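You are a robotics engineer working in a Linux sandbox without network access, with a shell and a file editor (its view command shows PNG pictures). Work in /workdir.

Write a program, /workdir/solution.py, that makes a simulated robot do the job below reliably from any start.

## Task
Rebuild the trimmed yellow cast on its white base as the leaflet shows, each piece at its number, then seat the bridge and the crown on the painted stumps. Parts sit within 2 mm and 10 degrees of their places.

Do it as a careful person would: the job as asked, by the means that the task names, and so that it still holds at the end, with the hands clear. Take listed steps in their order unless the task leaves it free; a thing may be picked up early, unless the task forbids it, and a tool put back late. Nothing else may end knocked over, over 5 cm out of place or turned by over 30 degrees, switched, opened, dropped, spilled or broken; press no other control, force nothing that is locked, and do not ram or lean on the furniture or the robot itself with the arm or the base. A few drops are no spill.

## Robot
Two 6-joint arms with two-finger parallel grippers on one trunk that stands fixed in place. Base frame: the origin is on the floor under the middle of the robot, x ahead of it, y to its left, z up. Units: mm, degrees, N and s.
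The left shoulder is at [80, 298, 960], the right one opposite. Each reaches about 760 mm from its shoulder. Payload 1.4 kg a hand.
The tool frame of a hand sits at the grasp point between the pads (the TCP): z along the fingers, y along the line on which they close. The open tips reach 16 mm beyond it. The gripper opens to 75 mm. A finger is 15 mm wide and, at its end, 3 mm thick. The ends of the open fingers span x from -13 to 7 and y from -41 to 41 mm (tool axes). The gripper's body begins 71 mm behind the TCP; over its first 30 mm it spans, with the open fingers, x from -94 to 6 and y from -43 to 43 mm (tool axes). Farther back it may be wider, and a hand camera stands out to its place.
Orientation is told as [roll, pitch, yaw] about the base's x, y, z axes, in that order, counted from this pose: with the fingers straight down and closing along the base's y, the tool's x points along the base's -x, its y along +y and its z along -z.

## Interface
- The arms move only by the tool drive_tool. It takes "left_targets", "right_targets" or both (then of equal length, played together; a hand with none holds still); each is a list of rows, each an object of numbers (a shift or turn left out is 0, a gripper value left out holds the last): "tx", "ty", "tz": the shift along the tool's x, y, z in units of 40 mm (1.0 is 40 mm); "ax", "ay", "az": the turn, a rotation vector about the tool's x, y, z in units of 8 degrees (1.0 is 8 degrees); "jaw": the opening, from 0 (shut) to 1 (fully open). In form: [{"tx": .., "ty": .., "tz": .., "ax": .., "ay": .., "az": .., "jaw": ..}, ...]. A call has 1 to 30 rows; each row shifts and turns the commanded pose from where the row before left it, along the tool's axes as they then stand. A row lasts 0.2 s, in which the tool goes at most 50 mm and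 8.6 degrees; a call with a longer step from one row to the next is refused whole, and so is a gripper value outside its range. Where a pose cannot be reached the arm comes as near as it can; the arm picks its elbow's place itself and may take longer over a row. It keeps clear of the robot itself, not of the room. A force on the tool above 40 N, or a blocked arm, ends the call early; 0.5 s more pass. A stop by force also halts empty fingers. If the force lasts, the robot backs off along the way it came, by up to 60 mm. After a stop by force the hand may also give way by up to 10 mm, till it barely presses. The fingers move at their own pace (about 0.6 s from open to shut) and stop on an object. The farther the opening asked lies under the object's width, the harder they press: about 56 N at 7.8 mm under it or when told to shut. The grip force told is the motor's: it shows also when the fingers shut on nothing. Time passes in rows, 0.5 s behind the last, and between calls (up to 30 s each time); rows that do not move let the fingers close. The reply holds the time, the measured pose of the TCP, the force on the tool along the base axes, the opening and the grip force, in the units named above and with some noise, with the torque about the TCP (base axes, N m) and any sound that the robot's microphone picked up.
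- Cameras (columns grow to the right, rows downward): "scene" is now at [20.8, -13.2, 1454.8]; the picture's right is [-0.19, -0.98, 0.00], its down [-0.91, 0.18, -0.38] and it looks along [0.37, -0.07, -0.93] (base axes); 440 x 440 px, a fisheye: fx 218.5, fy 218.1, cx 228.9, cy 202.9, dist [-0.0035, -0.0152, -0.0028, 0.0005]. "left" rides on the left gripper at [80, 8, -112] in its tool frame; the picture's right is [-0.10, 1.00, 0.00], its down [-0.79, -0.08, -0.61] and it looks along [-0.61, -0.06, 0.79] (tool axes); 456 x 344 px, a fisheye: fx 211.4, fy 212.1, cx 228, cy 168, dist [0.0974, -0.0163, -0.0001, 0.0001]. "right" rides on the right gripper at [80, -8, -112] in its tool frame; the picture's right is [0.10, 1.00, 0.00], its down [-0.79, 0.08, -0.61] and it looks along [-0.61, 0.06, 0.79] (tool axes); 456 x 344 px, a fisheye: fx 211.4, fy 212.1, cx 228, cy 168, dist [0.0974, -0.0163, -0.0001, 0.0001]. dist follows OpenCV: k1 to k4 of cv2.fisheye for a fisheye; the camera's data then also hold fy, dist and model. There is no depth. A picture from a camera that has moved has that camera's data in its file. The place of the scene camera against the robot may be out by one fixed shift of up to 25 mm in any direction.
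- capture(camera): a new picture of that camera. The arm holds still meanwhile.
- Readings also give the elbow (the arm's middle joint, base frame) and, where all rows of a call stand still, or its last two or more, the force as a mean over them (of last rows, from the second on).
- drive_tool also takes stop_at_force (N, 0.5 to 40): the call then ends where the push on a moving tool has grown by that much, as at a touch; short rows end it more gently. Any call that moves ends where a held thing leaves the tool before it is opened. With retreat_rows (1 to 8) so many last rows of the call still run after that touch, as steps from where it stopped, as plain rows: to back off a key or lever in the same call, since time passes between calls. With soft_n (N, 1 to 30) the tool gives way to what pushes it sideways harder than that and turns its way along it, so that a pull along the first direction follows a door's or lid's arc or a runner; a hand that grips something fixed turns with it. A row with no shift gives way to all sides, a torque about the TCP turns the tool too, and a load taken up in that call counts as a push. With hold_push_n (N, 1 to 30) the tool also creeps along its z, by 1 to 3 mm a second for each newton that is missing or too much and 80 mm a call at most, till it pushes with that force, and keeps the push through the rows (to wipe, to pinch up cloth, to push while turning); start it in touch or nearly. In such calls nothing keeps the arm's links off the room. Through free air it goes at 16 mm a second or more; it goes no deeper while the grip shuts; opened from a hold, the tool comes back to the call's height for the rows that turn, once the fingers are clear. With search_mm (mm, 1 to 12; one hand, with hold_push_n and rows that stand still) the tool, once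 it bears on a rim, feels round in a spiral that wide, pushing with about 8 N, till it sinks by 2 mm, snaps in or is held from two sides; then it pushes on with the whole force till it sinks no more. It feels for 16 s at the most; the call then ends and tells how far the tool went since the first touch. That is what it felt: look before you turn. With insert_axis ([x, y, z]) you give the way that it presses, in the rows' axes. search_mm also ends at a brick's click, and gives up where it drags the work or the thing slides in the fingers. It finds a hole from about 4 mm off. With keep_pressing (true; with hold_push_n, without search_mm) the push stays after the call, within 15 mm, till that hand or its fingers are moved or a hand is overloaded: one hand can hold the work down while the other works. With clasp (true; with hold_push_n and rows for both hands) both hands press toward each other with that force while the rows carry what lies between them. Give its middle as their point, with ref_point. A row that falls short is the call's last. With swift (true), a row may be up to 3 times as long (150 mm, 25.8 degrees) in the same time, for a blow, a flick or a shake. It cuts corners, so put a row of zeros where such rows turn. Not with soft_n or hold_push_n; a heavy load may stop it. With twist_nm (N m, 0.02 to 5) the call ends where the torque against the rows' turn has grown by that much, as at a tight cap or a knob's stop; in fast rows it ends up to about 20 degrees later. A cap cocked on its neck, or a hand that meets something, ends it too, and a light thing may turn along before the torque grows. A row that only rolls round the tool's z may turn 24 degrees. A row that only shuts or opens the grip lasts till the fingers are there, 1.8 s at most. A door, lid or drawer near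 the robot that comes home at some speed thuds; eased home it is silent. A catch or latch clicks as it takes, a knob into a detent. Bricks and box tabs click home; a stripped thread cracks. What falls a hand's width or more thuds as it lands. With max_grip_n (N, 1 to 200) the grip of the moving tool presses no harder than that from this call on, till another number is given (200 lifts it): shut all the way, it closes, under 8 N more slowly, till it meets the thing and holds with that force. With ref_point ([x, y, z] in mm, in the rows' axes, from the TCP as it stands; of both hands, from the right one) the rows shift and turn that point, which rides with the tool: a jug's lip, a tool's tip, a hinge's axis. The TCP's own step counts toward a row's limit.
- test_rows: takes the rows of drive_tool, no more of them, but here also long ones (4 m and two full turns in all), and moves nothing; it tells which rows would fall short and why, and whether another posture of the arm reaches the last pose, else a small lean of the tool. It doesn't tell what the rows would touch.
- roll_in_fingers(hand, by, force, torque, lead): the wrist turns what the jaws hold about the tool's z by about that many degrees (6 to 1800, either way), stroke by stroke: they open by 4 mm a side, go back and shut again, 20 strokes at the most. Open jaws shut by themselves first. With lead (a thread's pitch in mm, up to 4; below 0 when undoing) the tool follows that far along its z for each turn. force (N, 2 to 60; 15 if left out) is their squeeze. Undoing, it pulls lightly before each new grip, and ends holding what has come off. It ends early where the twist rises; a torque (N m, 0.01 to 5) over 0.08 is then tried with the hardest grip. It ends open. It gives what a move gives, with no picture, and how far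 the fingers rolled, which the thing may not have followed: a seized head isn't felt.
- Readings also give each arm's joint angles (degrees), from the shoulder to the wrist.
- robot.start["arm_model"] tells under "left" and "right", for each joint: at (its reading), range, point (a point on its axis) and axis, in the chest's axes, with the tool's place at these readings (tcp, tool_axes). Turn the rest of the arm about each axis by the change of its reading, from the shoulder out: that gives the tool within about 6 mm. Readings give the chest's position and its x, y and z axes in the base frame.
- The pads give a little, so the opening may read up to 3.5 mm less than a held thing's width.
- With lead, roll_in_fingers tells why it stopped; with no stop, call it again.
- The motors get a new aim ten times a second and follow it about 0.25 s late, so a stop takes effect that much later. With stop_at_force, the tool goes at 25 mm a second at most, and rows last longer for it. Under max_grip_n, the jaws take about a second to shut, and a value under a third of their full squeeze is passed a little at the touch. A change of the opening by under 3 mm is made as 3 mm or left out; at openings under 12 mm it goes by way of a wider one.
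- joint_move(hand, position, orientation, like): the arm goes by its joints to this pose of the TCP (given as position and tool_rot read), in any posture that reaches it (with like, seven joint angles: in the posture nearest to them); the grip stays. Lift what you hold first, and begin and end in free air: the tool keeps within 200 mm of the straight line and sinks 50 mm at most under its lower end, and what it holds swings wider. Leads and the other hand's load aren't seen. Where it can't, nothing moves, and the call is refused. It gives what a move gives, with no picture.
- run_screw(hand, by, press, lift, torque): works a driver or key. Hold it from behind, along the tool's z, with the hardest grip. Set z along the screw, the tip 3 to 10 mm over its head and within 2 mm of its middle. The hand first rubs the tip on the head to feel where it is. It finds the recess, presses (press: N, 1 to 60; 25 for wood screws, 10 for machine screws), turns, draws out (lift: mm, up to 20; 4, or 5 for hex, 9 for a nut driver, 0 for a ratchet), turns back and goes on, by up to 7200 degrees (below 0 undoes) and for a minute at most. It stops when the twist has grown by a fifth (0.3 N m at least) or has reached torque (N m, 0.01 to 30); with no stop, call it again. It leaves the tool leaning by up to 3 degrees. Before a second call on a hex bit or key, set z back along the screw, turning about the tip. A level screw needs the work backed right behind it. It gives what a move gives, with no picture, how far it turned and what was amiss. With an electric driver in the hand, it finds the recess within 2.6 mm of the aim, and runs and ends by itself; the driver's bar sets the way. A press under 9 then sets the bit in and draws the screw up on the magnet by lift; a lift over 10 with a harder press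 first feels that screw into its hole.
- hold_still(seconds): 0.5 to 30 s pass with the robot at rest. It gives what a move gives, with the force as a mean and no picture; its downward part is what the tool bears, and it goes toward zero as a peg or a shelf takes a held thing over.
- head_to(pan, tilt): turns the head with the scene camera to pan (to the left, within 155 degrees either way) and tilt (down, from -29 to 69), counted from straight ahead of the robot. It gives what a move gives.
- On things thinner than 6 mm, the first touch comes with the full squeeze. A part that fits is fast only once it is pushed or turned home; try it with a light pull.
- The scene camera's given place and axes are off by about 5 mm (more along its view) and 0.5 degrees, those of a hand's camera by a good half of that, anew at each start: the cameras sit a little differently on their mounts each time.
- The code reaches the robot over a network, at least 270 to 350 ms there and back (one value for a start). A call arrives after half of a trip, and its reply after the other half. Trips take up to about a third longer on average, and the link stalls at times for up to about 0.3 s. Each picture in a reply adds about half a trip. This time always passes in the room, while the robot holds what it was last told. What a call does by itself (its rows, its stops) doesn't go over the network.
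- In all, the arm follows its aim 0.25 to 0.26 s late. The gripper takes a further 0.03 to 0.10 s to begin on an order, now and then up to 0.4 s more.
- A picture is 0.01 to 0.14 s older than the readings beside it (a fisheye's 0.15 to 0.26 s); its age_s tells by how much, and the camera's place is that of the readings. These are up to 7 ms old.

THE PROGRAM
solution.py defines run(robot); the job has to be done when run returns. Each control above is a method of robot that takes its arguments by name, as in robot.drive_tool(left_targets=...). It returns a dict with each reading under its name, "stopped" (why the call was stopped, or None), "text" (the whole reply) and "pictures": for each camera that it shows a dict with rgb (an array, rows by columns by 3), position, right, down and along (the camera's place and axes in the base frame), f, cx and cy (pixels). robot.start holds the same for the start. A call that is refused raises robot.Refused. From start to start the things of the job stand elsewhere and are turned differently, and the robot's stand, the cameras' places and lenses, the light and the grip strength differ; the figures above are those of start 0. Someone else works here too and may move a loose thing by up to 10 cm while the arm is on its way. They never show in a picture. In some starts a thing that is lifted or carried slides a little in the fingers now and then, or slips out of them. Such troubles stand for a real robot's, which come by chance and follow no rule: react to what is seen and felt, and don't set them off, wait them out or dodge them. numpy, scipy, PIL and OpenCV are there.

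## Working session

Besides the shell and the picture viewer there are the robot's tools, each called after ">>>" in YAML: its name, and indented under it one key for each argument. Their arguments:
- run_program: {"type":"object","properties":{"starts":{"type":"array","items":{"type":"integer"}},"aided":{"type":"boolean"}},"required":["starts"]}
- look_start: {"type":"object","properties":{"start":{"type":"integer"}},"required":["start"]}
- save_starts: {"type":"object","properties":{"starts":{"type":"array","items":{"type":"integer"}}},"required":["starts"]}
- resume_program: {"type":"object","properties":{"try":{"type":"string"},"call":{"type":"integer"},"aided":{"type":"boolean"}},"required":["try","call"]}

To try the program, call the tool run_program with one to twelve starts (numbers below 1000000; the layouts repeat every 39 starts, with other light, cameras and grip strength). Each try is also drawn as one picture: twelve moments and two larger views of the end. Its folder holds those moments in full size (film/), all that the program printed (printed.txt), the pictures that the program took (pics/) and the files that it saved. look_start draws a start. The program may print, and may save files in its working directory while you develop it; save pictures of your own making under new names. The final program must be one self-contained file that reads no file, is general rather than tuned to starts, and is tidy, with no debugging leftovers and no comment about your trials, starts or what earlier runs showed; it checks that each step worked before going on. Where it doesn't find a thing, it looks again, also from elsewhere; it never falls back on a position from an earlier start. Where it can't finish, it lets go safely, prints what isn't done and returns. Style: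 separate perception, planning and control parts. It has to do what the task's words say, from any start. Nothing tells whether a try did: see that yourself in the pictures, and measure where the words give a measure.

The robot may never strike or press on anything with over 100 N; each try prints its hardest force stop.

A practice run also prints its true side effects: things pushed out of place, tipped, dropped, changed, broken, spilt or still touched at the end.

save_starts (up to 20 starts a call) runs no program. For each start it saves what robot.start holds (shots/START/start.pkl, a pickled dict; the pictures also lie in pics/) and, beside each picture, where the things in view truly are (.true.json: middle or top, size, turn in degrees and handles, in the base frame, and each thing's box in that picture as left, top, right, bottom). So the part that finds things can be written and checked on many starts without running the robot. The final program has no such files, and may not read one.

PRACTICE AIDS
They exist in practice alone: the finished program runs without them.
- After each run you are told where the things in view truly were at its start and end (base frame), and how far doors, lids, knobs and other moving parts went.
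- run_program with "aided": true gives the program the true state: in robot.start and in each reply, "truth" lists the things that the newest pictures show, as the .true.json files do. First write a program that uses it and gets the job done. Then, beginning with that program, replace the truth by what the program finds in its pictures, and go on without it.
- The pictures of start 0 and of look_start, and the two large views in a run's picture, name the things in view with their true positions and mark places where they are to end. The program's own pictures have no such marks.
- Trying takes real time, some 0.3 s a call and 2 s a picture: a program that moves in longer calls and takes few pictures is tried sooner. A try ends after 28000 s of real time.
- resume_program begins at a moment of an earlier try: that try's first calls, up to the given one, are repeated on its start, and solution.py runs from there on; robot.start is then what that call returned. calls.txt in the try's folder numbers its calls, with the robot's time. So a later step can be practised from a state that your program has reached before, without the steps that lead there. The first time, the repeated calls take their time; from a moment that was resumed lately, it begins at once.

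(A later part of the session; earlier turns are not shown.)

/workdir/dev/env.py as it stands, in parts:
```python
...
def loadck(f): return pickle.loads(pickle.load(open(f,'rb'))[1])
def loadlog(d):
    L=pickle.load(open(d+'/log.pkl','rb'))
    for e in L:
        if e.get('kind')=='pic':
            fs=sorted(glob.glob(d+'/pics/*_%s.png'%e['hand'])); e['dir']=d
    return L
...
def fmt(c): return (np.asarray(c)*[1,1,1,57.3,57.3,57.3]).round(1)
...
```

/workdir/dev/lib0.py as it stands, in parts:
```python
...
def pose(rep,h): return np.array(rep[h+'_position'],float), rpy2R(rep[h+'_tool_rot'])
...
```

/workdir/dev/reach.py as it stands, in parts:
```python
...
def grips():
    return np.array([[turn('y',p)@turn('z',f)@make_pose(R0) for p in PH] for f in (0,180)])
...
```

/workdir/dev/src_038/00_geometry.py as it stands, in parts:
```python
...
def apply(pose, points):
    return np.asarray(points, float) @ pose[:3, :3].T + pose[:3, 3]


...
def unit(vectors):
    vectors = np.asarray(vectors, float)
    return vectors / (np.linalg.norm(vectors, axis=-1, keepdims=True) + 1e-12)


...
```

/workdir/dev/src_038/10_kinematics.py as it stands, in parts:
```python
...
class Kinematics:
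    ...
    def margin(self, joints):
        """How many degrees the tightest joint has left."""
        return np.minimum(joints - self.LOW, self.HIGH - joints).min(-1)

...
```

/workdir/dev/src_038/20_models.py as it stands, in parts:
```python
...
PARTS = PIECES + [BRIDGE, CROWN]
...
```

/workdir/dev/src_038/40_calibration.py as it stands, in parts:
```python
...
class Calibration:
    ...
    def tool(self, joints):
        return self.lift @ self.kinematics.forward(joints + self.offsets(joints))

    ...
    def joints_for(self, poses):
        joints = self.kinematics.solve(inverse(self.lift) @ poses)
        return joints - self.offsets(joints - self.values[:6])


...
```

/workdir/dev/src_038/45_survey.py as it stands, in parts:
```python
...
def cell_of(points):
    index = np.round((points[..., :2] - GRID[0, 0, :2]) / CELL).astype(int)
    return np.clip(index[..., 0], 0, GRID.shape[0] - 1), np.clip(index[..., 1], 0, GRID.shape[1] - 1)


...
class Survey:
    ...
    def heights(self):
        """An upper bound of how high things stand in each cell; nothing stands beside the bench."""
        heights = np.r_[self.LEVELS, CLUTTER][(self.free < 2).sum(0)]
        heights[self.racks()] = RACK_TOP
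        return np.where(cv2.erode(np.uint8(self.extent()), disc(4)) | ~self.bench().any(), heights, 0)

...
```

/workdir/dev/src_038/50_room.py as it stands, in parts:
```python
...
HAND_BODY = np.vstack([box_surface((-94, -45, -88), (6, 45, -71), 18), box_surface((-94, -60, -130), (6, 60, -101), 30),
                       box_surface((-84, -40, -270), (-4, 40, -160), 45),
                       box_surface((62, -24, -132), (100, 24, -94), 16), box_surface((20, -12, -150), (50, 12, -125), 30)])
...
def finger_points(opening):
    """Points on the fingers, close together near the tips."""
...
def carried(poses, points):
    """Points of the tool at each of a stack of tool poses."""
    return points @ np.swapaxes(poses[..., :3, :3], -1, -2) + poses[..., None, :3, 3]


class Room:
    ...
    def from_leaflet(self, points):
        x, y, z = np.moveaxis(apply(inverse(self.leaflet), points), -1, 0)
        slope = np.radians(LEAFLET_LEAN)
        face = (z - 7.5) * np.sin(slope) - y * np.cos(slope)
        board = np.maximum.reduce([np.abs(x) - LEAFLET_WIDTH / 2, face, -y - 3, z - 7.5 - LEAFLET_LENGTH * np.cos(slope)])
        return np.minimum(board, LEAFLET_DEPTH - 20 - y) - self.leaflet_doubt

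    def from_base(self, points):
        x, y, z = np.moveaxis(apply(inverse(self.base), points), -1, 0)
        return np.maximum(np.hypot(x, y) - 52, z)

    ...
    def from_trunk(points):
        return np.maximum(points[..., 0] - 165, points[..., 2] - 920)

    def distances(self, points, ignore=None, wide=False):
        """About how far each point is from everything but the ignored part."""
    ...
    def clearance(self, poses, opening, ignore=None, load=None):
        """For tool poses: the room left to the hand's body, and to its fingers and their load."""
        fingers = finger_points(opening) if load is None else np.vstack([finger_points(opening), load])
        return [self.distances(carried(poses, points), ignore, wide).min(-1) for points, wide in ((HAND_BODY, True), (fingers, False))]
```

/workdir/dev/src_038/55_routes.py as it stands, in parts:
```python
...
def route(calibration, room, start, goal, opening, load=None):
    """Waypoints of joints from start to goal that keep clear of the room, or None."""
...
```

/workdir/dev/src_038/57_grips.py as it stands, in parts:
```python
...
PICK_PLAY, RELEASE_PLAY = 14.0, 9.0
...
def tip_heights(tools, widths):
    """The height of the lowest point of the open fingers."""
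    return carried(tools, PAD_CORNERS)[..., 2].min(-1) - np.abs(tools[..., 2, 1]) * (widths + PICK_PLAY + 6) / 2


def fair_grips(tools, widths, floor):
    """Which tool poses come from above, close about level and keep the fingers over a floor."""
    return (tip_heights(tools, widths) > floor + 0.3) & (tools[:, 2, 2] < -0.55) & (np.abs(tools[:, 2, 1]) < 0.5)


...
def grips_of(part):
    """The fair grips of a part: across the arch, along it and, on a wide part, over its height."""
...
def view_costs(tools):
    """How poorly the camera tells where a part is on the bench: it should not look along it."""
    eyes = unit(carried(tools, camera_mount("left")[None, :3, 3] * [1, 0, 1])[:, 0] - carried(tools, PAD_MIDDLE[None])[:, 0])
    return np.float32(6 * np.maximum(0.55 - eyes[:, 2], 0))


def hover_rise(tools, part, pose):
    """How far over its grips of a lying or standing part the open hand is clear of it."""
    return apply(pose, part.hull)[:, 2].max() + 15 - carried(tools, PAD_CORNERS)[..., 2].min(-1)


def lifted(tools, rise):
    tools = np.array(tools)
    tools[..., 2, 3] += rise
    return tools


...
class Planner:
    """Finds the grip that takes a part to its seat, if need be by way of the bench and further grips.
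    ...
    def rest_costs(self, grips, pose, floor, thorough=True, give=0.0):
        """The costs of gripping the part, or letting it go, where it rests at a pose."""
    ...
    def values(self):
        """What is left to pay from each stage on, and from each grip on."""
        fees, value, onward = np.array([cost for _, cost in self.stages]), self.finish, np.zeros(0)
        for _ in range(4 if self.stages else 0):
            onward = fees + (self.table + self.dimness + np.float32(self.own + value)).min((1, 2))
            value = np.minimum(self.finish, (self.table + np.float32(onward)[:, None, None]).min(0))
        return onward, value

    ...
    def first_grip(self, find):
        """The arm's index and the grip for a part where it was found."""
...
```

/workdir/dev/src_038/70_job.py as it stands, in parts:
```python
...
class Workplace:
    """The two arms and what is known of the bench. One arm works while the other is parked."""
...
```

View /workdir/dev/a.png

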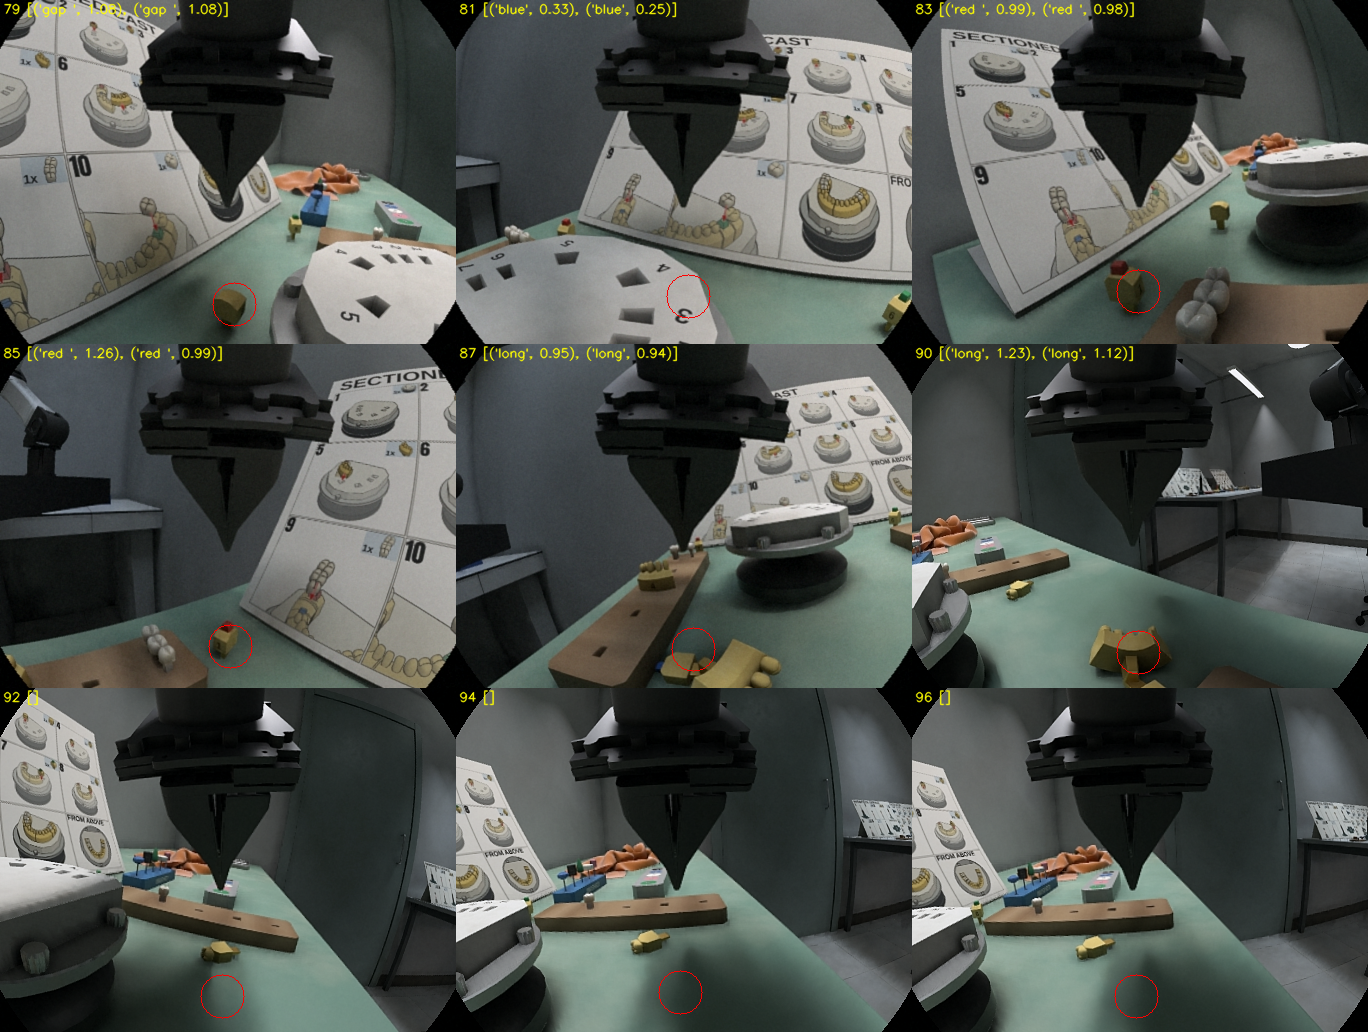

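```bash
cd /workdir && cat > dev/t_near.py <<'E'
exec(open("dev/env.py").read())
run=sys.argv[1]; P=np.array(eval(sys.argv[2]),float); lo,hi=int(sys.argv[3]),int(sys.argv[4])
w,=loadck('runs/%s/ck_0.pkl'%run); L=loadlog('runs/'+run)
for e in L:
    if e['kind']=='send' and lo<=e['call']<=hi:
        arm=[a for a in w.arms if a.hand==e['hand']][0]
        T=arm.calibration.tool(e['commands'])
        d=np.linalg.norm(carried(T,np.vstack([finger_points(0),HAND_BODY]))-P,axis=-1).min()
        if d<70: print(e['call'],e['hand'],round(d))
E
python dev/t_near.py 038_start1 "(446,-159,760)" 55 90; sed -n 1,237p src/20_models.py
```

```text
74 right 66
89 left 63


# ======================================================================================
# The things of the job, as shapes.
# ======================================================================================

BENCH = 740.0
BASE_HEIGHT = 54.0

# In the base's frame the top face is at z = 0 and the front teeth are toward -y.
BASE_OUTLINE = [(12.01, -40.81), (30.22, -30.70), (41.23, -8.66), (41.24, 23.52), (30.16, 35.65)]
# Sockets 1 to 7: x, y, the angle of the outward direction, and the outer and inner widths.
SOCKETS = [(-25.49, 12.54, 185.4, 5.35, 3.68), (-23.89, 2.18, 193.5, 5.35, 3.68), (-21.04, -6.49, 203.1, 5.35, 3.68),
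           (-11.57, -19.51, 234.6, 9.34, 5.75), (14.63, -16.95, 316.2, 9.34, 5.75), (23.99, 2.22, 346.5, 5.35, 3.68),
           (25.60, 12.55, 354.6, 5.35, 3.68)]
SOCKET_LENGTH = 8.03
BASE_DIGITS = [(-37.2, 11.3), (-35.3, -0.5), (-31.6, -10.9), (-18.2, -28.9), (23.0, -24.9), (35.2, -0.4), (37.2, 12.3)]


def prism(outline, bottom, top):
    return [(x, y, z) for z in (bottom, top) for x, y in outline]


def box(low, high):
    return np.array(list(itertools.product(*zip(low, high))), float)


def ring(radius, count=16):
    angles = np.arange(count) * 2 * np.pi / count
    return radius * np.c_[np.cos(angles), np.sin(angles)]


def socket_pose(index):
    """A socket's mouth in the base's frame: its -y points out of the arch."""
    x, y, outward, _, _ = SOCKETS[index]
    return shift(x, y, 0) @ turn("z", outward + 90)


def base_shape():
    outline = BASE_OUTLINE + [(-x, y) for x, y in BASE_OUTLINE[::-1]]
    half, holes = SOCKET_LENGTH / 2, []
    for index, (_, _, _, outer, inner) in enumerate(SOCKETS):
        mouth = [(-outer / 2, -half, 0), (outer / 2, -half, 0), (inner / 2, half, 0), (-inner / 2, half, 0)]
        holes.append((apply(socket_pose(index), mouth), (0, 0, 1), "dark"))
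    return Shape([(prism(outline, -13, 0), "white"), (prism(ring(49), -16, -12), "hidden")], holes, spacing=1.3)


BASE = base_shape()

# The cast is an arch that is sawn into seven pieces. Places on it are lengths from the front's middle.
# A piece's frame is at the root of its peg, with x along the arch and -y pointing out of it.
PIECE_NAMES = ("red die", "gap piece", "blue die", "short front piece", "long front piece", "green die", "molar piece")
ENDS = ((-52.9, -43.7), (-42.9, -32.75), (-32.05, -25.3), (-24.55, -0.05), (0.3, 32.15), (32.8, 42.9), (43.6, 52.85))
PEG_PLACES = (-48.3, -37.82, -28.64, -12.31, 16.31, 37.82, 48.3)
PEG_LENGTH, STUMP_FOOT, STUMP_HEIGHT, RIM_GAP = 9.8, 13.3, 4.6, 0.2
# Half of a cross-section, as (y, z).
DIE_SECTION = ((7, 0), (7, 10.4), (3.5, STUMP_FOOT))
GAP_SECTION = ((7, 0), (7, 9.85), (2.5, 12.45))
GUM_SECTION = ((7, 0), (7, 9.85), (4.4, 12.7), (2.2, 14.2))
# Place, width, depth, height, and the share of the width and of the depth that is left near the top.
TEETH = ((2.4, 4.1, 5.6, 21.2, 1.0, 0.54), (8.2, 4.9, 5.5, 21.3, 1.0, 0.54), (14.65, 6.1, 7.0, 20.9, 0.82, 0.59),
         (21.4, 5.6, 8.1, 19.8, 1.0, 0.94), (28.6, 6.4, 8.3, 19.7, 0.91, 0.94), (48.3, 9.3, 9.7, 20.8, 1.0, 0.98))
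# Length, outer width and inner width, at the root and at the tip.
SMALL_PEG, LARGE_PEG = ((7.1, 3.8, 2.8), (5.8, 2.6, 1.85)), ((7.1, 7.9, 4.9), (5.6, 6.5, 4.1))
# The colour, and the width and depth at the foot and at the top.
STUMPS = {0: ("red", (5.5, 6.0), (4.2, 4.8)), 2: ("blue", (3.3, 5.1), (2.4, 3.9)), 5: ("green", (5.5, 6.0), (4.2, 4.8))}
# The porcelain teeth, by the piece that they sit on: width, depth and height of the rim and of three rings.
CAPS = {0: ((7.3, 8.2, 0), (9.2, 10.3, 2.8), (9.5, 10.0, 5.5), (7.7, 7.9, 7.6)),
        1: ((5.4, 4.9, 1.2), (10.3, 10.5, 3.0), (10.5, 10.1, 5.6), (8.3, 7.7, 7.7)),
        2: ((4.8, 6.3, 0), (6.6, 8.5, 3.4), (6.8, 8.0, 5.7), (4.4, 6.4, 7.8)),
        5: ((7.2, 7.5, 0), (9.8, 10.4, 3.0), (9.6, 9.9, 4.9), (8.4, 8.2, 7.0))}
# The racks: a board, and the height at which the porcelain sits on its posts.
RACK_SIZE, RACK_TOP, POST_HEIGHT = (48.0, 190.0), 14.8, 7.5


def arch_pose(place):
    x = 26.04 * np.sin(np.linspace(-1.5, 1.5, 601))
    y = 23.83 - 46.87 * (1 - np.abs(x / 26.04) ** 2.25) ** (1 / 2.25)
    length = np.r_[0, np.cumsum(np.hypot(np.diff(x), np.diff(y)))]
    angle = np.degrees(np.arctan2(np.gradient(y), np.gradient(x)))
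    x, y, angle = (np.interp(place + length[-1] / 2, length, column) for column in (x, y, angle))
    return shift(x, y, 0) @ turn("z", angle)


def oval(width, depth, height, corners=8):
    circle = ring(1, 2 * corners)[1::2]
    outline = np.sign(circle) * np.abs(circle) ** 0.77 * [width, depth] * (0.49 + 0.24 / corners)
    return np.c_[outline, np.full(corners, height)]


def oblong(width, depth, height):
    return np.array([(x * width / 2, y * depth / 2, height) for x, y in ((-1, -1), (1, -1), (1, 1), (-1, 1))])


def tooth(width, depth, height, upper_width, upper_depth):
    upper = width * upper_width, depth * upper_depth
    return np.vstack([oval(0.8 * width, 0.8 * depth, 12.6), oval(width, depth, 15.1),
                      oval(*upper, height - 1.7), oval(0.65 * upper[0], 0.6 * upper[1], height)])


def piece_shape(index):
    own = inverse(arch_pose(PEG_PLACES[index]))
    start, end = ENDS[index]
    teeth = [(side * place, size) for place, *size in TEETH for side in (-1, 1)
             if start < side * place < end and index not in STUMPS]
    half = DIE_SECTION if index in STUMPS else GUM_SECTION if teeth else GAP_SECTION
    section = [(0, side * y - 0.2 * (len(teeth) > 1), z) for y, z in half for side in (-1, 1)]
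    slices = [apply(own @ arch_pose(place), section) for place in np.linspace(start, end, max(1, len(teeth)) + 1)]
    parts = [(np.vstack(pair), "yellow") for pair in zip(slices, slices[1:])]
    parts += [(apply(own @ arch_pose(place), tooth(*size)), "yellow") for place, size in teeth]
    peg = zip(LARGE_PEG if len(teeth) > 1 else SMALL_PEG, (0.3, -PEG_LENGTH))
    parts.append(([(side * width / 2, y * length / 2, z) for (length, outer, inner), z in peg
                   for y, width in ((-1, outer), (1, inner)) for side in (-1, 1)], "yellow"))
    if index in STUMPS:
        colour, foot, top = STUMPS[index]
        parts.append((np.vstack([oblong(*foot, STUMP_FOOT - 0.1), oblong(*top, STUMP_FOOT + STUMP_HEIGHT)]), colour))
    return Shape(parts)


def porcelain_shape(middle, indices):
    """Porcelain teeth in the frame of the middle one, which is at the level of their rims."""
    parts = []
    for index in indices:
        rim, *rings = CAPS[index]
        points = np.vstack([oblong(*rim) if index in STUMPS else oval(*rim)] + [oval(*size, 12) for size in rings])
        parts.append((apply(inverse(arch_pose(PEG_PLACES[middle])) @ arch_pose(PEG_PLACES[index]), points), "porcelain"))
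    return Shape(parts)


def resting_poses(shape):
    """The poses in which a shape lies steady on the plane z = 0, the steadiest first."""
    volumes = [ConvexHull(points).volume for points in shape.parts]
    middle = np.average([points.mean(0) for points in shape.parts], 0, volumes)
    hull, found = ConvexHull(shape.corners), []
    for plane in np.unique(hull.equations.round(3), axis=0):
        axes = Rotation.align_vectors([[0, 0, -1]], [plane[:3]])[0].as_matrix()
        points = (shape.corners - middle) @ axes.T
        height = -points[:, 2].min()
        foot = ConvexHull(points[points[:, 2] < 0.25 - height, :2], qhull_options="QJ")
        found.append((-foot.equations[:, 2].max() / height, shift(0, 0, height) @ make_pose(axes) @ shift(*-middle)))
    poses = []
    for steadiness, pose in sorted(found, key=lambda item: -item[0]):
        if steadiness > 0.045 and all(pose[2, :3] @ other[2, :3] < 0.95 for other in poses):
            poses.append(pose)
    return poses


def rack_shape(middle=None, indices=()):
    """The bit of a rack under a part, in that part's frame, with the posts for those porcelain teeth."""
    top = -POST_HEIGHT if indices else 0.0
    posts = [(apply(inverse(arch_pose(PEG_PLACES[middle])) @ arch_pose(PEG_PLACES[index]),
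                    np.vstack([oblong(*STUMPS[index][1], z) for z in (top, 0)])), "porcelain") for index in indices]
    return Shape([(box((-20, -20, top - RACK_TOP), (20, 20, top)), "wood")] + posts, spacing=20)


@dataclass(eq=False)
class Part:
    """A thing to be placed: its seat in the base's frame, and how high over that it enters.

    It stands upright on the plane z = -foot of its own frame. In a rack, its origin is at the height racked.
    """
    name: str
    shape: Shape
    material: str
    seat: np.ndarray
    entry: float
    foot: float
    racked: float
    rack: Shape

    def __post_init__(self):
        self.hull = self.shape.corners[ConvexHull(self.shape.corners).vertices]
        self.middle = middle_of(self.hull)
        self.wide = np.ptp(self.hull[:, 0]) > 20
        self.upright = shift(*-self.middle[:2], self.foot)
        self.rests = [self.upright] + [pose for pose in resting_poses(self.shape) if lean(pose) > 15][:9]


PIECES = [Part(name, piece_shape(index), "yellow", arch_pose(PEG_PLACES[index]), PEG_LENGTH, PEG_LENGTH, RACK_TOP, rack_shape())
          for index, name in enumerate(PIECE_NAMES)]
BRIDGE, CROWN = (Part(name, porcelain_shape(middle, indices), "porcelain", PIECES[middle].seat @ shift(0, 0, STUMP_FOOT + RIM_GAP),
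                      STUMP_HEIGHT - RIM_GAP, 0.0, RACK_TOP + POST_HEIGHT, rack_shape(middle, [k for k in indices if k in STUMPS]))
                 for name, middle, indices in (("bridge", 1, (0, 1, 2)), ("crown", 5, (5,))))
PARTS = PIECES + [BRIDGE, CROWN]


def set_in_order(parts):
    return [part for part in PARTS if part in parts]


@functools.lru_cache(maxsize=None)
def cast_shape(seated):
    """The base with those parts in their seats."""
    lumps = list(zip(BASE.parts, BASE.materials))
    for part in seated:
        lumps += [(apply(part.seat, points), material) for points, material in zip(part.shape.parts, part.shape.materials)]
    return Shape(lumps, [mark for mark, piece in zip(BASE.marks, PIECES) if piece not in seated], spacing=1.3)


# The leaflet's frame is on the bench under the middle of its lower edge, with y toward its back.
LEAFLET_WIDTH, LEAFLET_LENGTH, LEAFLET_LEAN, LEAFLET_DEPTH = 420.0, 297.0, 30.0, 193.0
LEAFLET_FACE = shift(0, 0, 7.5) @ turn("x", -LEAFLET_LEAN)
LEAFLET = Shape([(apply(LEAFLET_FACE, box((-LEAFLET_WIDTH / 2, 0, 0), (LEAFLET_WIDTH / 2, 1, LEAFLET_LENGTH))), "white")], spacing=6)

# The hand, in its tool frame.
CAMERA_AXES = np.array([[-0.0978, 0.9952, 0.0], [-0.7864, -0.0773, -0.6127], [-0.6098, -0.0599, 0.7903]]).T
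FULL_OPENING = 75.0


def camera_mount(hand):
    mirror = np.diag([1.0, 1.0 if hand == "left" else -1.0, 1.0])
    axes = mirror @ CAMERA_AXES @ np.diag([mirror[1, 1], 1, 1])
    return make_pose(Rotation.from_matrix(axes).as_matrix(), mirror @ [80, 8, -112])


# Cuts through a finger: z, the x of its back edge, and from the closing plane the y of the inner
# and outer face at its front edge and of the inner face at its back edge.
FINGER_FRONT = 6.0
FINGER_CUTS = ((15.4, -6.7, 0.0, 2.55, 0.0), (-11.7, -32.0, 1.2, 7.44, 1.2), (-38.0, -64.0, 3.0, 18.4, 5.0), (-60.0, -90.0, 4.0, 24.0, 6.0))
# The corners of a finger's inner face, and the point between the pads that a grip is steered by.
PAD_CORNERS = np.array([(6.5, 0, 16), (-5.5, 0, 16), (-32, 0, -11.7), (-64, 0, -38), (6.5, 0, -38)])
PAD_MIDDLE = np.array([0.0, 0.0, 12.0])


@functools.lru_cache(maxsize=None)
def fingers_shape(tenths):
    """Both fingers in the tool's frame, at an opening in tenths of a mm."""
    parts = []
    for side in (-1, 1):
        cuts = [[(x, side * (tenths / 20 + y), z) for x, y in ((FINGER_FRONT, inner), (FINGER_FRONT, outer), (back, rear), (back, rear + 0.5 * outer))]
                for z, back, inner, outer, rear in FINGER_CUTS]
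        parts += [(cuts[0] + cuts[1], "black"), (cuts[1] + cuts[2], "black"), (cuts[2] + cuts[3], "hidden")]
    return Shape(parts, spacing=1.5)


def fingers(opening):
    return fingers_shape(max(0, round(10 * opening)))
```

```bash
cd /workdir && cat dev/sv.py | head -30; python dev/sv.py 038_start3 461 560 sight 6 60
```

```text
exec(open('/workdir/dev/env.py').read())
def logview(e):
    d=json.load(open('/workdir/shots/0/pics/000_left.json')); d['rgb']=cv2.imdecode(e['rgb'],1); p=Picture(d)
    p.focal,p.centre,p.distortion,p.camera,p.joints,p.opening=e['focal'],e['centre'],e['dist'],e['camera'],e['joints'],e['opening']
    return View(p,p.camera,[(fingers(e['opening']),e['tool'])])
def shots(d,lo=0,hi=1e9,what=None):
    return [e for e in pickle.load(open(d+'/log.pkl','rb')) if e['kind']=='shot' and lo<=e['call']<=hi and (what is None or e['what'] in what)]
def tile(e,size=300,half=50):
    v=logview(e); bodies=[(p.shape,T) for p,T in e['parts']]
    if e.get('cast') is not None: bodies.append((cast_shape(tuple(e['seated'])),e['cast']))
    c=v.picture.project(apply(e['parts'][0][1],e['parts'][0][0].middle)) if e['parts'] else None
    own=v.others; ims=None
    v.others=own+bodies[1:]+bodies[:1]
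    return draw(v,bodies+own,size,half if c is not None else None,text='%d %s %s'%(e['call'],e['what'],' '.join('%.2f'%e[k] for k in('score','support') if k in e)),ticks=False,centre=c)
if sys.argv[0].endswith('sv.py'):
    d=glob.glob('/workdir/runs/%s*'%sys.argv[1])[0]; a=sys.argv[2:]
    E=shots(d,float(a[0]) if a else 0,float(a[1]) if len(a)>1 else 1e9,a[2].split(',') if len(a)>2 and a[2]!='-' else None)
    n=int(a[3]) if len(a)>3 else 15
    E=[E[k] for k in np.unique(np.linspace(0,len(E)-1,n).round().astype(int))]
    sheet([tile(e,half=float(a[4]) if len(a)>4 else 50) for e in E],min(5,len(E)))
```

View /workdir/dev/a.png

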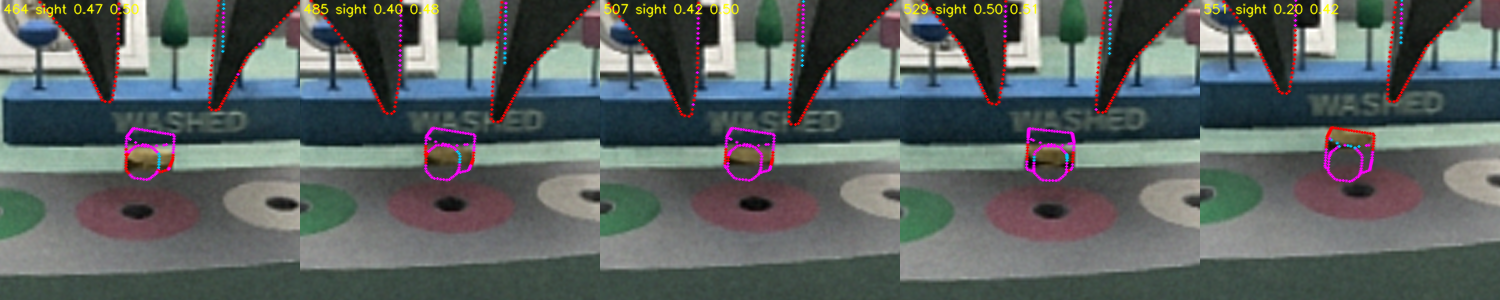

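```bash
cd /workdir && cat > dev/t_opt.py <<'E'
exec(open("dev/env.py").read())
w,=loadck(sys.argv[1]); part=PARTS[int(sys.argv[2])]; room=w.room; find=room.loose[part]
t=time.time()
P=Planner(part,room,[a.calibration for a in w.arms]); i,g=P.first_grip(find); print('chosen',i,(find.pose@g.poses)[:3,2].round(2),time.time()-t)
onward,value=P.values()
rest=P.rest_costs(P.grips,find.pose,find.floor); vc=view_costs(find.pose@P.grips.poses); tot=P.own+rest+vc+value
seen=[]
for k in np.argsort(tot.ravel())[:3000]:
    a,j=np.unravel_index(k,tot.shape)
    if not np.isfinite(tot[a,j]): break
    T=find.pose@P.grips.poses[j]
    if any(a==b and np.sum(T[:3,:3]*U[:3,:3])>2.93 for b,U in seen): continue
    seen.append((a,T)); eye=unit(apply(T,(80,0,-112))-find.middle)
    print(a,'z',T[:3,2].round(2),'eye',eye.round(2),'own %.1f rest %.1f view %.1f value %.1f tot %.1f'%(P.own[a,j],rest[a,j],vc[j],value[a,j],tot[a,j]), 'hid', fmt(np.r_[hidden(room,part,find.pose,T[None]),0,0,0,0,0])[0] if 'hidden' in globals() else '')
    if len(seen)>14: break
c=cell_of(find.middle); H=room.heights[c[0]-30:c[0]+31:2,c[1]-30:c[1]+31:2][::-1,::-1]
print('\n'.join(''.join('%3d'%h if h else '  .' for h in row) for row in H))
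E
python dev/t_opt.py runs/038_start3/ck_6.pkl 6
cat > dev/t_noway.py <<'E'
exec(open("dev/env.py").read())
L=loadlog('runs/'+sys.argv[1])
e=[e for e in L if e['kind']=='noway'][0]; cal,room,start,goal,opening,load=pickle.loads(e['state'])
ends=cal.tool(np.array([start,goal])); print(e['call'],start,goal,ends[:,:3,3],ends[:,:3,2],room.clearance(ends,opening),cal.kinematics.margin(np.array([start,goal])),room.base[:3,3],room.leaflet[:3,3],room.leaflet_doubt)
for k in (0,1):
  for pts,wide in((HAND_BODY,True),(finger_points(opening),False)):
    P=apply(ends[k],pts); d=room.distances(P,None,wide); j=d.argmin(); print(k,wide,d[j].round(1),P[j].round(),pts[j],'leaflet',room.from_leaflet(P[j]).round(1),'base',room.from_base(P[j]).round(1),'trunk',room.from_trunk(P[j]).round(1))
print([ (e['call'],e['kind']) for e in L if e['call']>90 and e['kind']!='send'][:14])
E
python dev/t_noway.py 038_start7
```

```text
chosen 1 [ 0.58  0.41 -0.71] 5.335832834243774
1 z [ 0.58  0.41 -0.71] eye [-0.8  -0.55  0.24] own 1.4 rest 1.4 view 2.0 value 6.3 tot 11.2 hid 
  .  .  .  .  .  .  .  .  .  .  . 14 24 24 24 24 58 24 24 24  8  .  .  .  .  .  .  .  .  .  .
  .  .  .  .  .  .  .  .  .  . 14 24 24 24 24 24 58 58 34 24 14  .  .  .  .  .  .  .  .  .  .
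  .  .  .  .  .  .  .  .  . 14 24 24 24 24 24 24 58 58 34 34  .  .  .  .  .  .  .  .  .  .  .
  .  .  .  .  .  .  .  . 14 24 24 24 24 24 24 34 58 58 46 34  .  .  .  .  .  .  .  .  .  .  .
  .  .  .  .  .  .  . 14 24 24 24 24 24 34 34 34 34 58 34  .  .  .  .  .  .  .  .  .  .  .  .
  .  .  .  .  .  . 14 24 24 24 24 24 24 34 34 34 34 34  .  .  .  .  .  .  .  .  .  .  .  .  .
  .  .  .  .  .  8 24 24 24 24 24 24 34 34 34 34 34  .  .  .  .  .  .  .  .  .  .  .  .  .  .
  .  .  .  .  8  8 24 24 24 24 34 34 34 34 34 34  .  .  .  .  .  .  .  .  .  .  .  .  .  .  8
  .  .  .  . 14 24 24 24 24 24 34 34 34 34 34  .  .  .  .  .  .  .  .  .  .  .  .  .  .  .  8
  .  .  .  . 24 24 24 24 34 34 34 34 34 34  .  .  .  .  .  .  .  .  .  .  .  .  .  .  8  8  8
  .  .  . 24 24 24 24 58 58 34 34 34 24  .  .  .  .  .  .  .  .  .  .  .  .  .  .  .  8 14 14
  .  . 24 24 24 24 34 58 58 34 34 24  .  .  .  .  .  .  .  .  .  .  .  .  .  .  .  .  8  8 24
  . 24 24 24 24 34 34 34 34 34 34  .  .  .  .  .  .  .  .  .  .  .  .  .  .  .  .  .  . 24 34
  . 24 24 24 34 34 34 34 34  .  .  .  .  .  .  .  .  .  .  .  .  .  .  .  .  .  .  . 24 34 34
  . 24 24 34 34 34 34 34  .  .  .  .  .  .  .  .  .  .  .  .  .  .  .  .  .  .  8 34 34 34 34
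  .  . 24 34 34 34 34  .  .  .  .  .  .  .  .  .  .  .  .  .  .  .  .  .  .  .  8 34 34 34 34
  .  .  . 34 34 34  .  .  .  .  .  .  .  .  .  .  .  .  .  .  .  .  .  .  . 34 34 34 34 14 14
  .  .  .  .  .  .  .  .  .  .  .  .  .  .  .  .  .  .  .  .  .  .  .  . 24 34 34 34 34 34 34
  .  .  .  .  .  .  .  .  .  .  .  .  .  .  .  .  .  .  .  .  .  .  . 34 34 46 46 34 34 14 14
  .  .  .  .  .  .  .  .  .  .  .  .  .  .  .  .  .  .  .  .  .  . 34 34 46 46 34 34 34 34 14
  .  .  .  .  .  .  .  .  .  .  .  .  .  .  .  .  .  .  .  .  . 34 34 46 46 34 34 34 34 34 34
  .  .  .  .  .  .  .  .  .  .  .  .  .  .  .  .  .  .  .  . 34 34 46 46 46 34 34 34 34 14 14
  .  .  .  .  .  .  .  .  .  .  .  .  .  .  .  .  .  .  . 24 34 34 34 46 34 34 34 34 14 14  .
 14  .  .  .  .  .  .  .  .  .  .  .  .  .  .  .  .  . 34 34 34 34 34 34 34 34 34 34  8  .  .
 14 14  .  .  .  .  .  .  .  .  .  .  .  .  .  .  .  . 34 34 34 34 34 34 34 34 34 14  .  .  .
 14 14 14  .  .  .  .  .  .  .  .  .  .  .  .  . 14 34 34 34 34 34 34 34 34 34  .  .  .  .  .
 14 14 14 14  .  .  .  .  .  .  .  .  .  .  . 14 34 34 34 34 34 34 34 34 34  .  .  .  .  .  .
 14 14 14 14 14 14  .  .  .  .  .  .  .  .  . 34 46 34 34 34 34 34 34 34  .  .  .  .  .  .  .
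 14 14 14 14 14 14  .  .  .  .  .  .  .  .  . 34 46 46 34 34 34 34 34  .  .  .  .  .  .  .  .
 14 14 14 14 14 14 14 14  .  .  .  .  .  .  .  . 34 34 34 34 34 34  .  .  .  .  .  .  .  .  .
 14 14 14 14 14 14 14 14 14  .  .  .  .  .  .  .  . 34 34 34 34  .  .  .  .  .  .  .  .  .  .
99 [ 11.   -52.5   97.09  47.55 100.99   0.29] [ 24.68  48.66  81.03  38.57  48.07 -69.47] [[ 212.64  300.47 1295.32]
 [ 457.12   25.59  805.4 ]] [[ 1.    0.01  0.04]
 [-0.09 -0.69 -0.72]] [array([268.94,  36.57]), array([272.54,  30.18])] [27.5  42.07] [544.53   1.55 794.  ] [683.53  15.55 740.  ] 8.0
0 True 268.9 [  85.  318. 1189.] [ 100.   24. -132.] leaflet 361.4 base 506.3 trunk 268.9
0 False 272.5 [ 228.  303. 1303.] [-6.7   2.55 16.  ] leaflet 272.5 base 508.5 trunk 382.5
1 True 36.6 [503. 185. 831.] [ 100.   24. -132.] leaflet 36.6 base 135.7 trunk 337.7
1 False 30.2 [470.  36. 823.] [ -3.46  11.32 -21.  ] leaflet 145.0 base 30.2 trunk 304.9
[(92, 'examine'), (94, 'examine'), (96, 'examine'), (98, 'examine'), (99, 'noway'), (99, 'noway')]
```

```bash
cd /workdir && cat src/10_kinematics.py src/40_calibration.py | sed -n 1,125p; cat >> dev/t_noway.py <<'E'
READY=Workplace.READY
for a,b in((start,goal),(start,READY),(READY,goal),(Workplace.PARKED,goal)):
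    print(route(cal,room,a,b,opening,load) is not None)
print(cal.joints_for(ends), cal.kinematics.margin(cal.joints_for(ends)))
print([(e['call'],e['now'].round(1),e['commands'][-1].round(1)) for e in L if e['kind']=='send' and e['hand']=='left'][-2:])
E
python dev/t_noway.py 038_start7 | tail -7; tail -3 runs/038_start7/calls.txt | cut -c1-300
```

```text
# ======================================================================================
# The arms: six joints, in degrees, from the shoulder out.
# ======================================================================================

FINGERS_DOWN = make_pose(np.diag([-1.0, 1.0, -1.0]))


def rotations(axis, radians):
    """A stack of rotation matrices about the x (0), y (1) or z (2) axis."""
    i, j = (axis + 1) % 3, (axis + 2) % 3
    stack = np.zeros(np.shape(radians) + (3, 3))
    stack[..., axis, axis] = 1
    stack[..., i, i] = stack[..., j, j] = np.cos(radians)
    stack[..., j, i] = np.sin(radians)
    stack[..., i, j] = -stack[..., j, i]
    return stack


class Kinematics:
    UPPER_ARM, FOREARM, ELBOW_OFFSET, WRIST, SHOULDER_OFFSET = 264.0, 245.0, 60.0, 74.0, 20.0
    WRIST_TO_TOOL = np.array([44.0, 0.0, 166.3])
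    LOW = np.array([-140.0, -80.0, 22.0, -85.0, 6.0, -115.0])
    HIGH = np.array([165.0, 112.0, 170.0, 85.0, 174.0, 115.0])

    def __init__(self, hand):
        self.side = 1.0 if hand == "right" else -1.0
        self.root = np.array([60.0, -300.0 * self.side, 960.0])

    def chain(self, joints):
        """The shoulder, the elbow, the forearm's end, the wrist and the tool's pose."""
        q = np.radians(np.moveaxis(np.asarray(joints, float), -1, 0))
        swing = rotations(2, self.side * q[0])
        fore = q[1] + q[2] - np.pi / 2
        hand = swing @ rotations(1, fore + q[3] - np.pi / 2)
        shoulder = self.root + swing @ [self.SHOULDER_OFFSET, 0, 0]
        elbow = shoulder + swing @ rotations(1, q[1]) @ [0, 0, self.UPPER_ARM]
        end = elbow + swing @ rotations(1, fore) @ [self.FOREARM, 0, self.ELBOW_OFFSET]
        wrist = end + hand @ [0, 0, -self.WRIST]
        pose = np.zeros(wrist.shape[:-1] + (4, 4))
        pose[..., :3, :3] = (hand @ rotations(0, -self.side * (q[4] - np.pi / 2))
                             @ rotations(2, -self.side * q[5]) @ FINGERS_DOWN[:3, :3])
        pose[..., :3, 3] = wrist + pose[..., :3, :3] @ self.WRIST_TO_TOOL
        pose[..., 3, 3] = 1
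        return shoulder, elbow, end, wrist, pose

    def forward(self, joints):
        return self.chain(joints)[-1]

    def solve(self, poses):
        """The joints for tool poses; out of reach, the elbow's angle is under its limit."""
        axes = poses[..., :3, :3]
        wrist = poses[..., :3, 3] - axes @ self.WRIST_TO_TOOL - self.root
        swing = np.arctan2(wrist[..., 1], wrist[..., 0])
        local = rotations(2, -swing) @ axes @ FINGERS_DOWN[:3, :3]
        pitch = np.arctan2(local[..., 0, 2], local[..., 2, 2])
        roll = -np.arcsin(np.clip(local[..., 1, 2], -1, 1))
        spin = np.arctan2(local[..., 1, 0], local[..., 1, 1])
        out = np.hypot(wrist[..., 0], wrist[..., 1]) - self.SHOULDER_OFFSET + self.WRIST * np.sin(pitch)
        up = wrist[..., 2] + self.WRIST * np.cos(pitch)
        upper, fore = self.UPPER_ARM, np.hypot(self.FOREARM, self.ELBOW_OFFSET)
        bend = np.arccos(np.clip((out ** 2 + up ** 2 - upper ** 2 - fore ** 2) / (2 * upper * fore), -1, 1))
        lift = np.arctan2(out, up) - np.arctan2(fore * np.sin(bend), upper + fore * np.cos(bend))
        elbow = bend + np.arctan2(self.ELBOW_OFFSET, self.FOREARM)
        return np.degrees(np.stack([self.side * swing, lift, elbow, pitch - lift - elbow + np.pi,
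                                    np.pi / 2 - self.side * roll, -self.side * spin], -1))

    def margin(self, joints):
        """How many degrees the tightest joint has left."""
        return np.minimum(joints - self.LOW, self.HIGH - joints).min(-1)

    def jacobian(self, joints, tool_point=(0, 0, 0)):
        """The shift (mm) of a point of the tool and its turn (degrees) for a degree of each joint."""
        poses = self.forward(joints + np.vstack([np.zeros(6), 0.01 * np.eye(6)]))
        points = poses[:, :3, :3] @ np.asarray(tool_point, float) + poses[:, :3, 3]
        turns = Rotation.from_matrix(poses[1:, :3, :3] @ poses[0, :3, :3].T).as_rotvec(degrees=True)
        return np.c_[points[1:] - points[0], turns].T / 0.01


# ======================================================================================
# Perception: what the arms' readings miss, learnt from their views of the base.
# ======================================================================================

class Calibration:
    """An arm's true tool and camera: offsets of its joints, of its camera's mount and of its root."""

    SPREAD = np.array([0.8, 0.7, 0.7, 3.5, 1.5, 3.5, 3, 3, 3, 0.4, 0.4, 0.4, 4, 4, 3])
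    HOME = np.array([0.0, 20, 90, 70, 90, 0])

    def __init__(self, hand):
        self.kinematics = Kinematics(hand)
        self.nominal_mount = camera_mount(hand)
        self.white = np.ones(3)
        self.fingers = None
        self.take(np.zeros(len(self.SPREAD)))

    def take(self, values):
        self.values = values
        self.mount = nudged(self.nominal_mount, np.r_[values[6:9], np.radians(values[9:12])])
        home, off = self.kinematics.forward(np.array([self.HOME, self.HOME + values[:6]]))
        self.lift = shift(*(values[12:] + (home - off)[:3, 3]))

    def offsets(self, joints):
        """The fixed offsets, the sag of the outstretched arm, and that of the wrist under a tilted hand."""
        lift, fore, tilt = np.moveaxis(np.radians(np.cumsum(joints[..., 1:4] + self.values[1:4], -1)), -1, 0)
        arm = 0.6 * (np.sin(lift) + np.sin(fore) - 1.5)
        wrist = 0.5 * np.sin(tilt) + 0.12 * np.tanh(12 * np.sin(tilt))
        return self.values[:6] + arm[..., None] * np.eye(6)[1] + wrist[..., None] * np.eye(6)[3]

    def tool(self, joints):
        return self.lift @ self.kinematics.forward(joints + self.offsets(joints))

    def camera(self, joints):
        return self.tool(joints) @ self.mount

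    def joints_for(self, poses):
        joints = self.kinematics.solve(inverse(self.lift) @ poses)
        return joints - self.offsets(joints - self.values[:6])


class Sighting:
    """A thing as one arm's camera saw it, in that camera's frame."""

    def __init__(self, calibration, view, fit, doubt=(0.35, 0.12)):
False
False
True
True
[[-169.    -31.62   99.67  209.76   78.51 -179.71]
 [  24.68   48.66   81.03   38.57   48.07  -69.47]] [-124.76   42.07]
[(68, array([23.5, 47.3, 89.9,  2.6, 97.4,  5.4]), array([23.6, 47.4, 90.1,  2.6, 97.2,  5.5])), (70, array([ 11.2, -52.5,  97.1,  47.5, 101. ,   0.3]), array([ -0.2, -52.1,  96.9,  47. ,  89.9,  -0. ]))]
110 315.6 s joint_move
111 317.3 s joint_move
112 319.0 s joint_move
```

```bash
cd /workdir && cat > dev/t_opt2.py <<'E'
exec(open("dev/env.py").read())
w,=loadck(sys.argv[1]); part=PARTS[int(sys.argv[2])]; room=w.room; find=room.loose[part]
cals=[a.calibration for a in w.arms]; G=grips_of(part); T=find.pose@G.poses
fair=fair_grips(T,G.widths,find.floor)
rows={}
for j in np.flatnonzero(fair):
    key=tuple(np.r_[T[j,:3,2],T[j,:2,0]].round(1))
    rise=hover_rise(T[j],part,find.pose)
    m=[min(c.kinematics.margin(c.joints_for(lifted(T[j],r))) for r in(0,rise)) for c in cals]
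    if max(m)<-3: continue
    b,t=room.clearance(lifted(T[j],max(0,4-(tip_heights(T[j],G.widths[j])-find.floor))),G.widths[j]+PICK_PLAY,part)
    r=(G.costs[j].round(1),np.round(m),b.round(),t.round(1),cals[1].joints_for(T[j]).round(),unit(apply(T[j],(80,0,-112))-find.middle)[2].round(2))
    if key not in rows or r[0]<rows[key][0]: rows[key]=r
for k,r in rows.items(): print(np.array(k),*r)
print(find.pose.round(2))
E
python dev/t_opt2.py runs/038_start3/ck_6.pkl 6
```

```text
[ 0.5  0.4 -0.8 -0.7 -0.4] 0.5 [-8. 19.] 26.0 4.0 [  8.  74.  42.  29.  74. -15.] 0.36
[ 0.6  0.4 -0.7 -0.6 -0.4] 0.8 [-8. 38.] 8.0 4.0 [  7.  67.  60.  11.  71. -13.] 0.25
[ 0.6  0.5 -0.6 -0.5 -0.3] 0.4 [-8. 48.] -11.0 -5.5 [  6.  64.  72.  -5.  68. -11.] 0.11
[[  -0.02    0.55   -0.83  679.49]
 [   0.03   -0.83   -0.55 -175.42]
 [  -1.     -0.03    0.    744.63]
 [   0.      0.      0.      1.  ]]
```

```bash
cd /workdir && cat dev/t_seq.py; python dev/t_seq.py 038_start8 428 456 | cut -c1-170;  python dev/t_seq.py 038_start8 692 712 | cut -c1-170; python dev/t_seq.py 038_start1 120 140 | cut -c1-170
```

```text
exec(open('/workdir/dev/sv.py').read().split("if sys.argv[0]")[0])
import re
d='runs/'+sys.argv[1]
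for e in shots(d,float(sys.argv[2]),float(sys.argv[3])):
    if not e['parts']: continue
    p,T=e['parts'][0]; t=[t for t in e['truth'] or [] if t['name'].endswith(p.name)]
    print(re.sub(' +',' ','%d %s j %s tool %s est-in-tool %s true %s sc %.2f'%(e['call'],e['what'],e['joints'].round(1),e['tool'][:3,3].round(1),apply(inverse(e['tool'])@T,p.middle).round(1),t and apply(inverse(e['tool']),t[0]['centre']).round(1),e['score'])))
429 sight j [ 48.5 54. 73.7 50. 87.6 -26.4] tool [364.1 -7.3 771.3] est-in-tool [-5.8 0.3 14.8] true [-6.7 -0.7 17.3] sc 1.22
433 held j [ 48.5 52.5 70.3 55.2 87.7 -26.4] tool [366.1 -9.1 797.6] est-in-tool [-5.9 -0.7 15. ] true [-6.9 -0.8 17.6] sc 1.28
436 held j [ 21.7 51.4 58.9 68.6 86.9 105.6] tool [500.1 76.5 855.6] est-in-tool [-4.6 -1. 16.3] true [-2.7 0. 17.6] sc 1.25
438 held j [ 21.4 51.8 62.1 64.8 86.3 106.3] tool [500.9 77.4 838.8] est-in-tool [-4.8 -0.5 16.2] true [-2.8 0.8 17.8] sc 1.23
440 held j [ 21.4 52.9 60.1 66.2 86.3 103.1] tool [500.5 77. 838.7] est-in-tool [-4.6 -1. 16. ] true [-3.3 0.5 17.7] sc 1.22
442 held j [ 21.4 50.7 65.2 61.8 86.7 105.7] tool [500.2 78.9 833.6] est-in-tool [-4.7 -1.1 16.2] true [-3.4 0.5 17.5] sc 1.27
444 held j [ 21.4 50.8 66.5 60.3 86.7 106.3] tool [500.2 78.8 827.5] est-in-tool [-6.2 -0.9 19.1] true [-3.5 0.6 17.4] sc 1.22
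446 held j [ 22. 52. 63.1 63.5 87.5 107.3] tool [500.1 75.5 831.5] est-in-tool [-6.5 -1.3 19.2] true [-2.4 1.1 17.5] sc 1.30
448 held j [ 22. 52.8 63.3 63.4 87.9 108.4] tool [499.6 77.4 824.3] est-in-tool [-6.4 -1.1 18.9] true [-2.4 0.4 16.3] sc 1.24
450 held j [ 22. 53.1 63.8 62.1 89.1 107.8] tool [502.7 79.7 818.7] est-in-tool [-6.3 -0.8 19. ] true [-1.9 -0.2 16.7] sc 1.13
452 held j [ 22. 53.4 64. 61.5 89.3 107.7] tool [503.1 80.1 814.9] est-in-tool [-6.7 -0.8 18.9] true [-1.4 0.1 16. ] sc 1.22
454 held j [ 22. 53.7 64.2 61.1 89.5 107.6] tool [503.7 80.5 812.1] est-in-tool [-6.7 -0.8 18.8] true [-0.9 0.7 14.1] sc 1.27
692 sight j [32.2 62.3 60.8 53.9 87.4 93.8] tool [464.3 -5.7 758.4] est-in-tool [ 0.7 0.9 12.9] true [ 2.6 2.5 14.4] sc 1.23
696 held j [32.2 60.7 58.3 58.7 87.5 93.8] tool [463.6 -5.2 782.2] est-in-tool [ 0.8 0.6 13.9] true [ 3.1 -0. 15.2] sc 0.98
699 held j [ 20.5 51.2 61.3 65.5 87.3 100.2] tool [502.5 87. 845.7] est-in-tool [ 2.4 -0.3 14.6] true [ 4.9 -0.6 13.7] sc 0.74
701 held j [ 20. 50. 65. 62.6 86.5 100.7] tool [500.6 89.3 840.2] est-in-tool [ 2.3 -0.1 14.8] true [ 5. -0.3 14.3] sc 0.71
703 held j [20. 50.7 65. 61.7 86.6 98.9] tool [501.3 89. 834.9] est-in-tool [ 2.3 -0.1 14.7] true [ 5.9 0.1 14. ] sc 0.81
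705 held j [ 20. 51.5 64.9 61.5 86.7 101. ] tool [503.1 89.1 828.8] est-in-tool [ 1.4 -0. 16. ] true [ 6. -0.1 12.9] sc 0.86
707 held j [20. 51.9 65. 60.6 86.9 99.8] tool [503.9 89.2 824.5] est-in-tool [ 1.7 0.1 16.3] true [ 6.1 -0.3 12.6] sc 0.68
709 held j [20. 52. 65. 60.6 87.1 99.8] tool [504. 89.6 823.7] est-in-tool [ 1.6 -0.1 16.3] true [ 6.5 -0.3 11.8] sc 0.65
711 held j [ 20. 52.1 65.2 60.4 87.1 100. ] tool [504.1 89.8 822.4] est-in-tool [ 1.7 0. 16.2] true [ 6.7 -0.3 10.4] sc 0.62
121 sight j [ 40.2 68.5 47.7 39.7 80.9 -20.9] tool [494. 68.5 762.1] est-in-tool [ 3.9 -0.6 1. ] true [10.5 -0.5 4.4] sc 0.82
123 sight j [ 40.2 68.6 47.7 40.1 81.4 -20.9] tool [493.7 66.4 761.5] est-in-tool [ 0.9 -0.3 1.9] true [8.4 0.1 4.7] sc 0.77
125 sight j [ 40.2 68.6 46.5 40.8 81.4 -20.9] tool [495.9 68.2 766.1] est-in-tool [8.1 0.7 3.9] true [12.7 1.3 7.9] sc 1.22
127 sight j [ 40.3 68.6 46.5 42. 82. -20.8] tool [492.5 64.3 765.5] est-in-tool [ 1.1 -0.1 5.1] true [ 7.5 -0. 9.4] sc 0.71
131 held j [ 40.3 67.1 44.3 45.7 81.9 -20.8] tool [492.9 64.6 787.7] est-in-tool [6. 0.2 9.1] true [10.5 0.2 9.6] sc 1.43
134 held j [ 15.1 29.8 111.9 29.3 69.4 -72.6] tool [ 419.1 -187.6 790.6] est-in-tool [6.3 0.2 8.9] true [6.7 1.3 7.6] sc 1.32
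```

```bash
cd /workdir && python dev/sv.py 038_start1 112 132 - 10 40; python dev/t_seq.py 038_start1 112 120 | cut -c1-170
```

```text
114 sight j [ 40.2 64. 47.8 43.8 83.1 -16.2] tool [493. 62.7 800.7] est-in-tool [16.5 0.3 42.6] true [20.1 1. 42.2] sc 1.35
116 sight j [ 40.2 64.8 48.4 42.2 83.1 -16.2] tool [493.6 63.7 791.2] est-in-tool [14.4 0.6 32.7] true [17.6 1. 33. ] sc 1.40
119 sight j [ 40.2 67. 51.3 37.2 83.2 -16.1] tool [493. 63.4 759.9] est-in-tool [-2.4 0.7 2.4] true [5.1 0.5 4.3] sc 0.73
```

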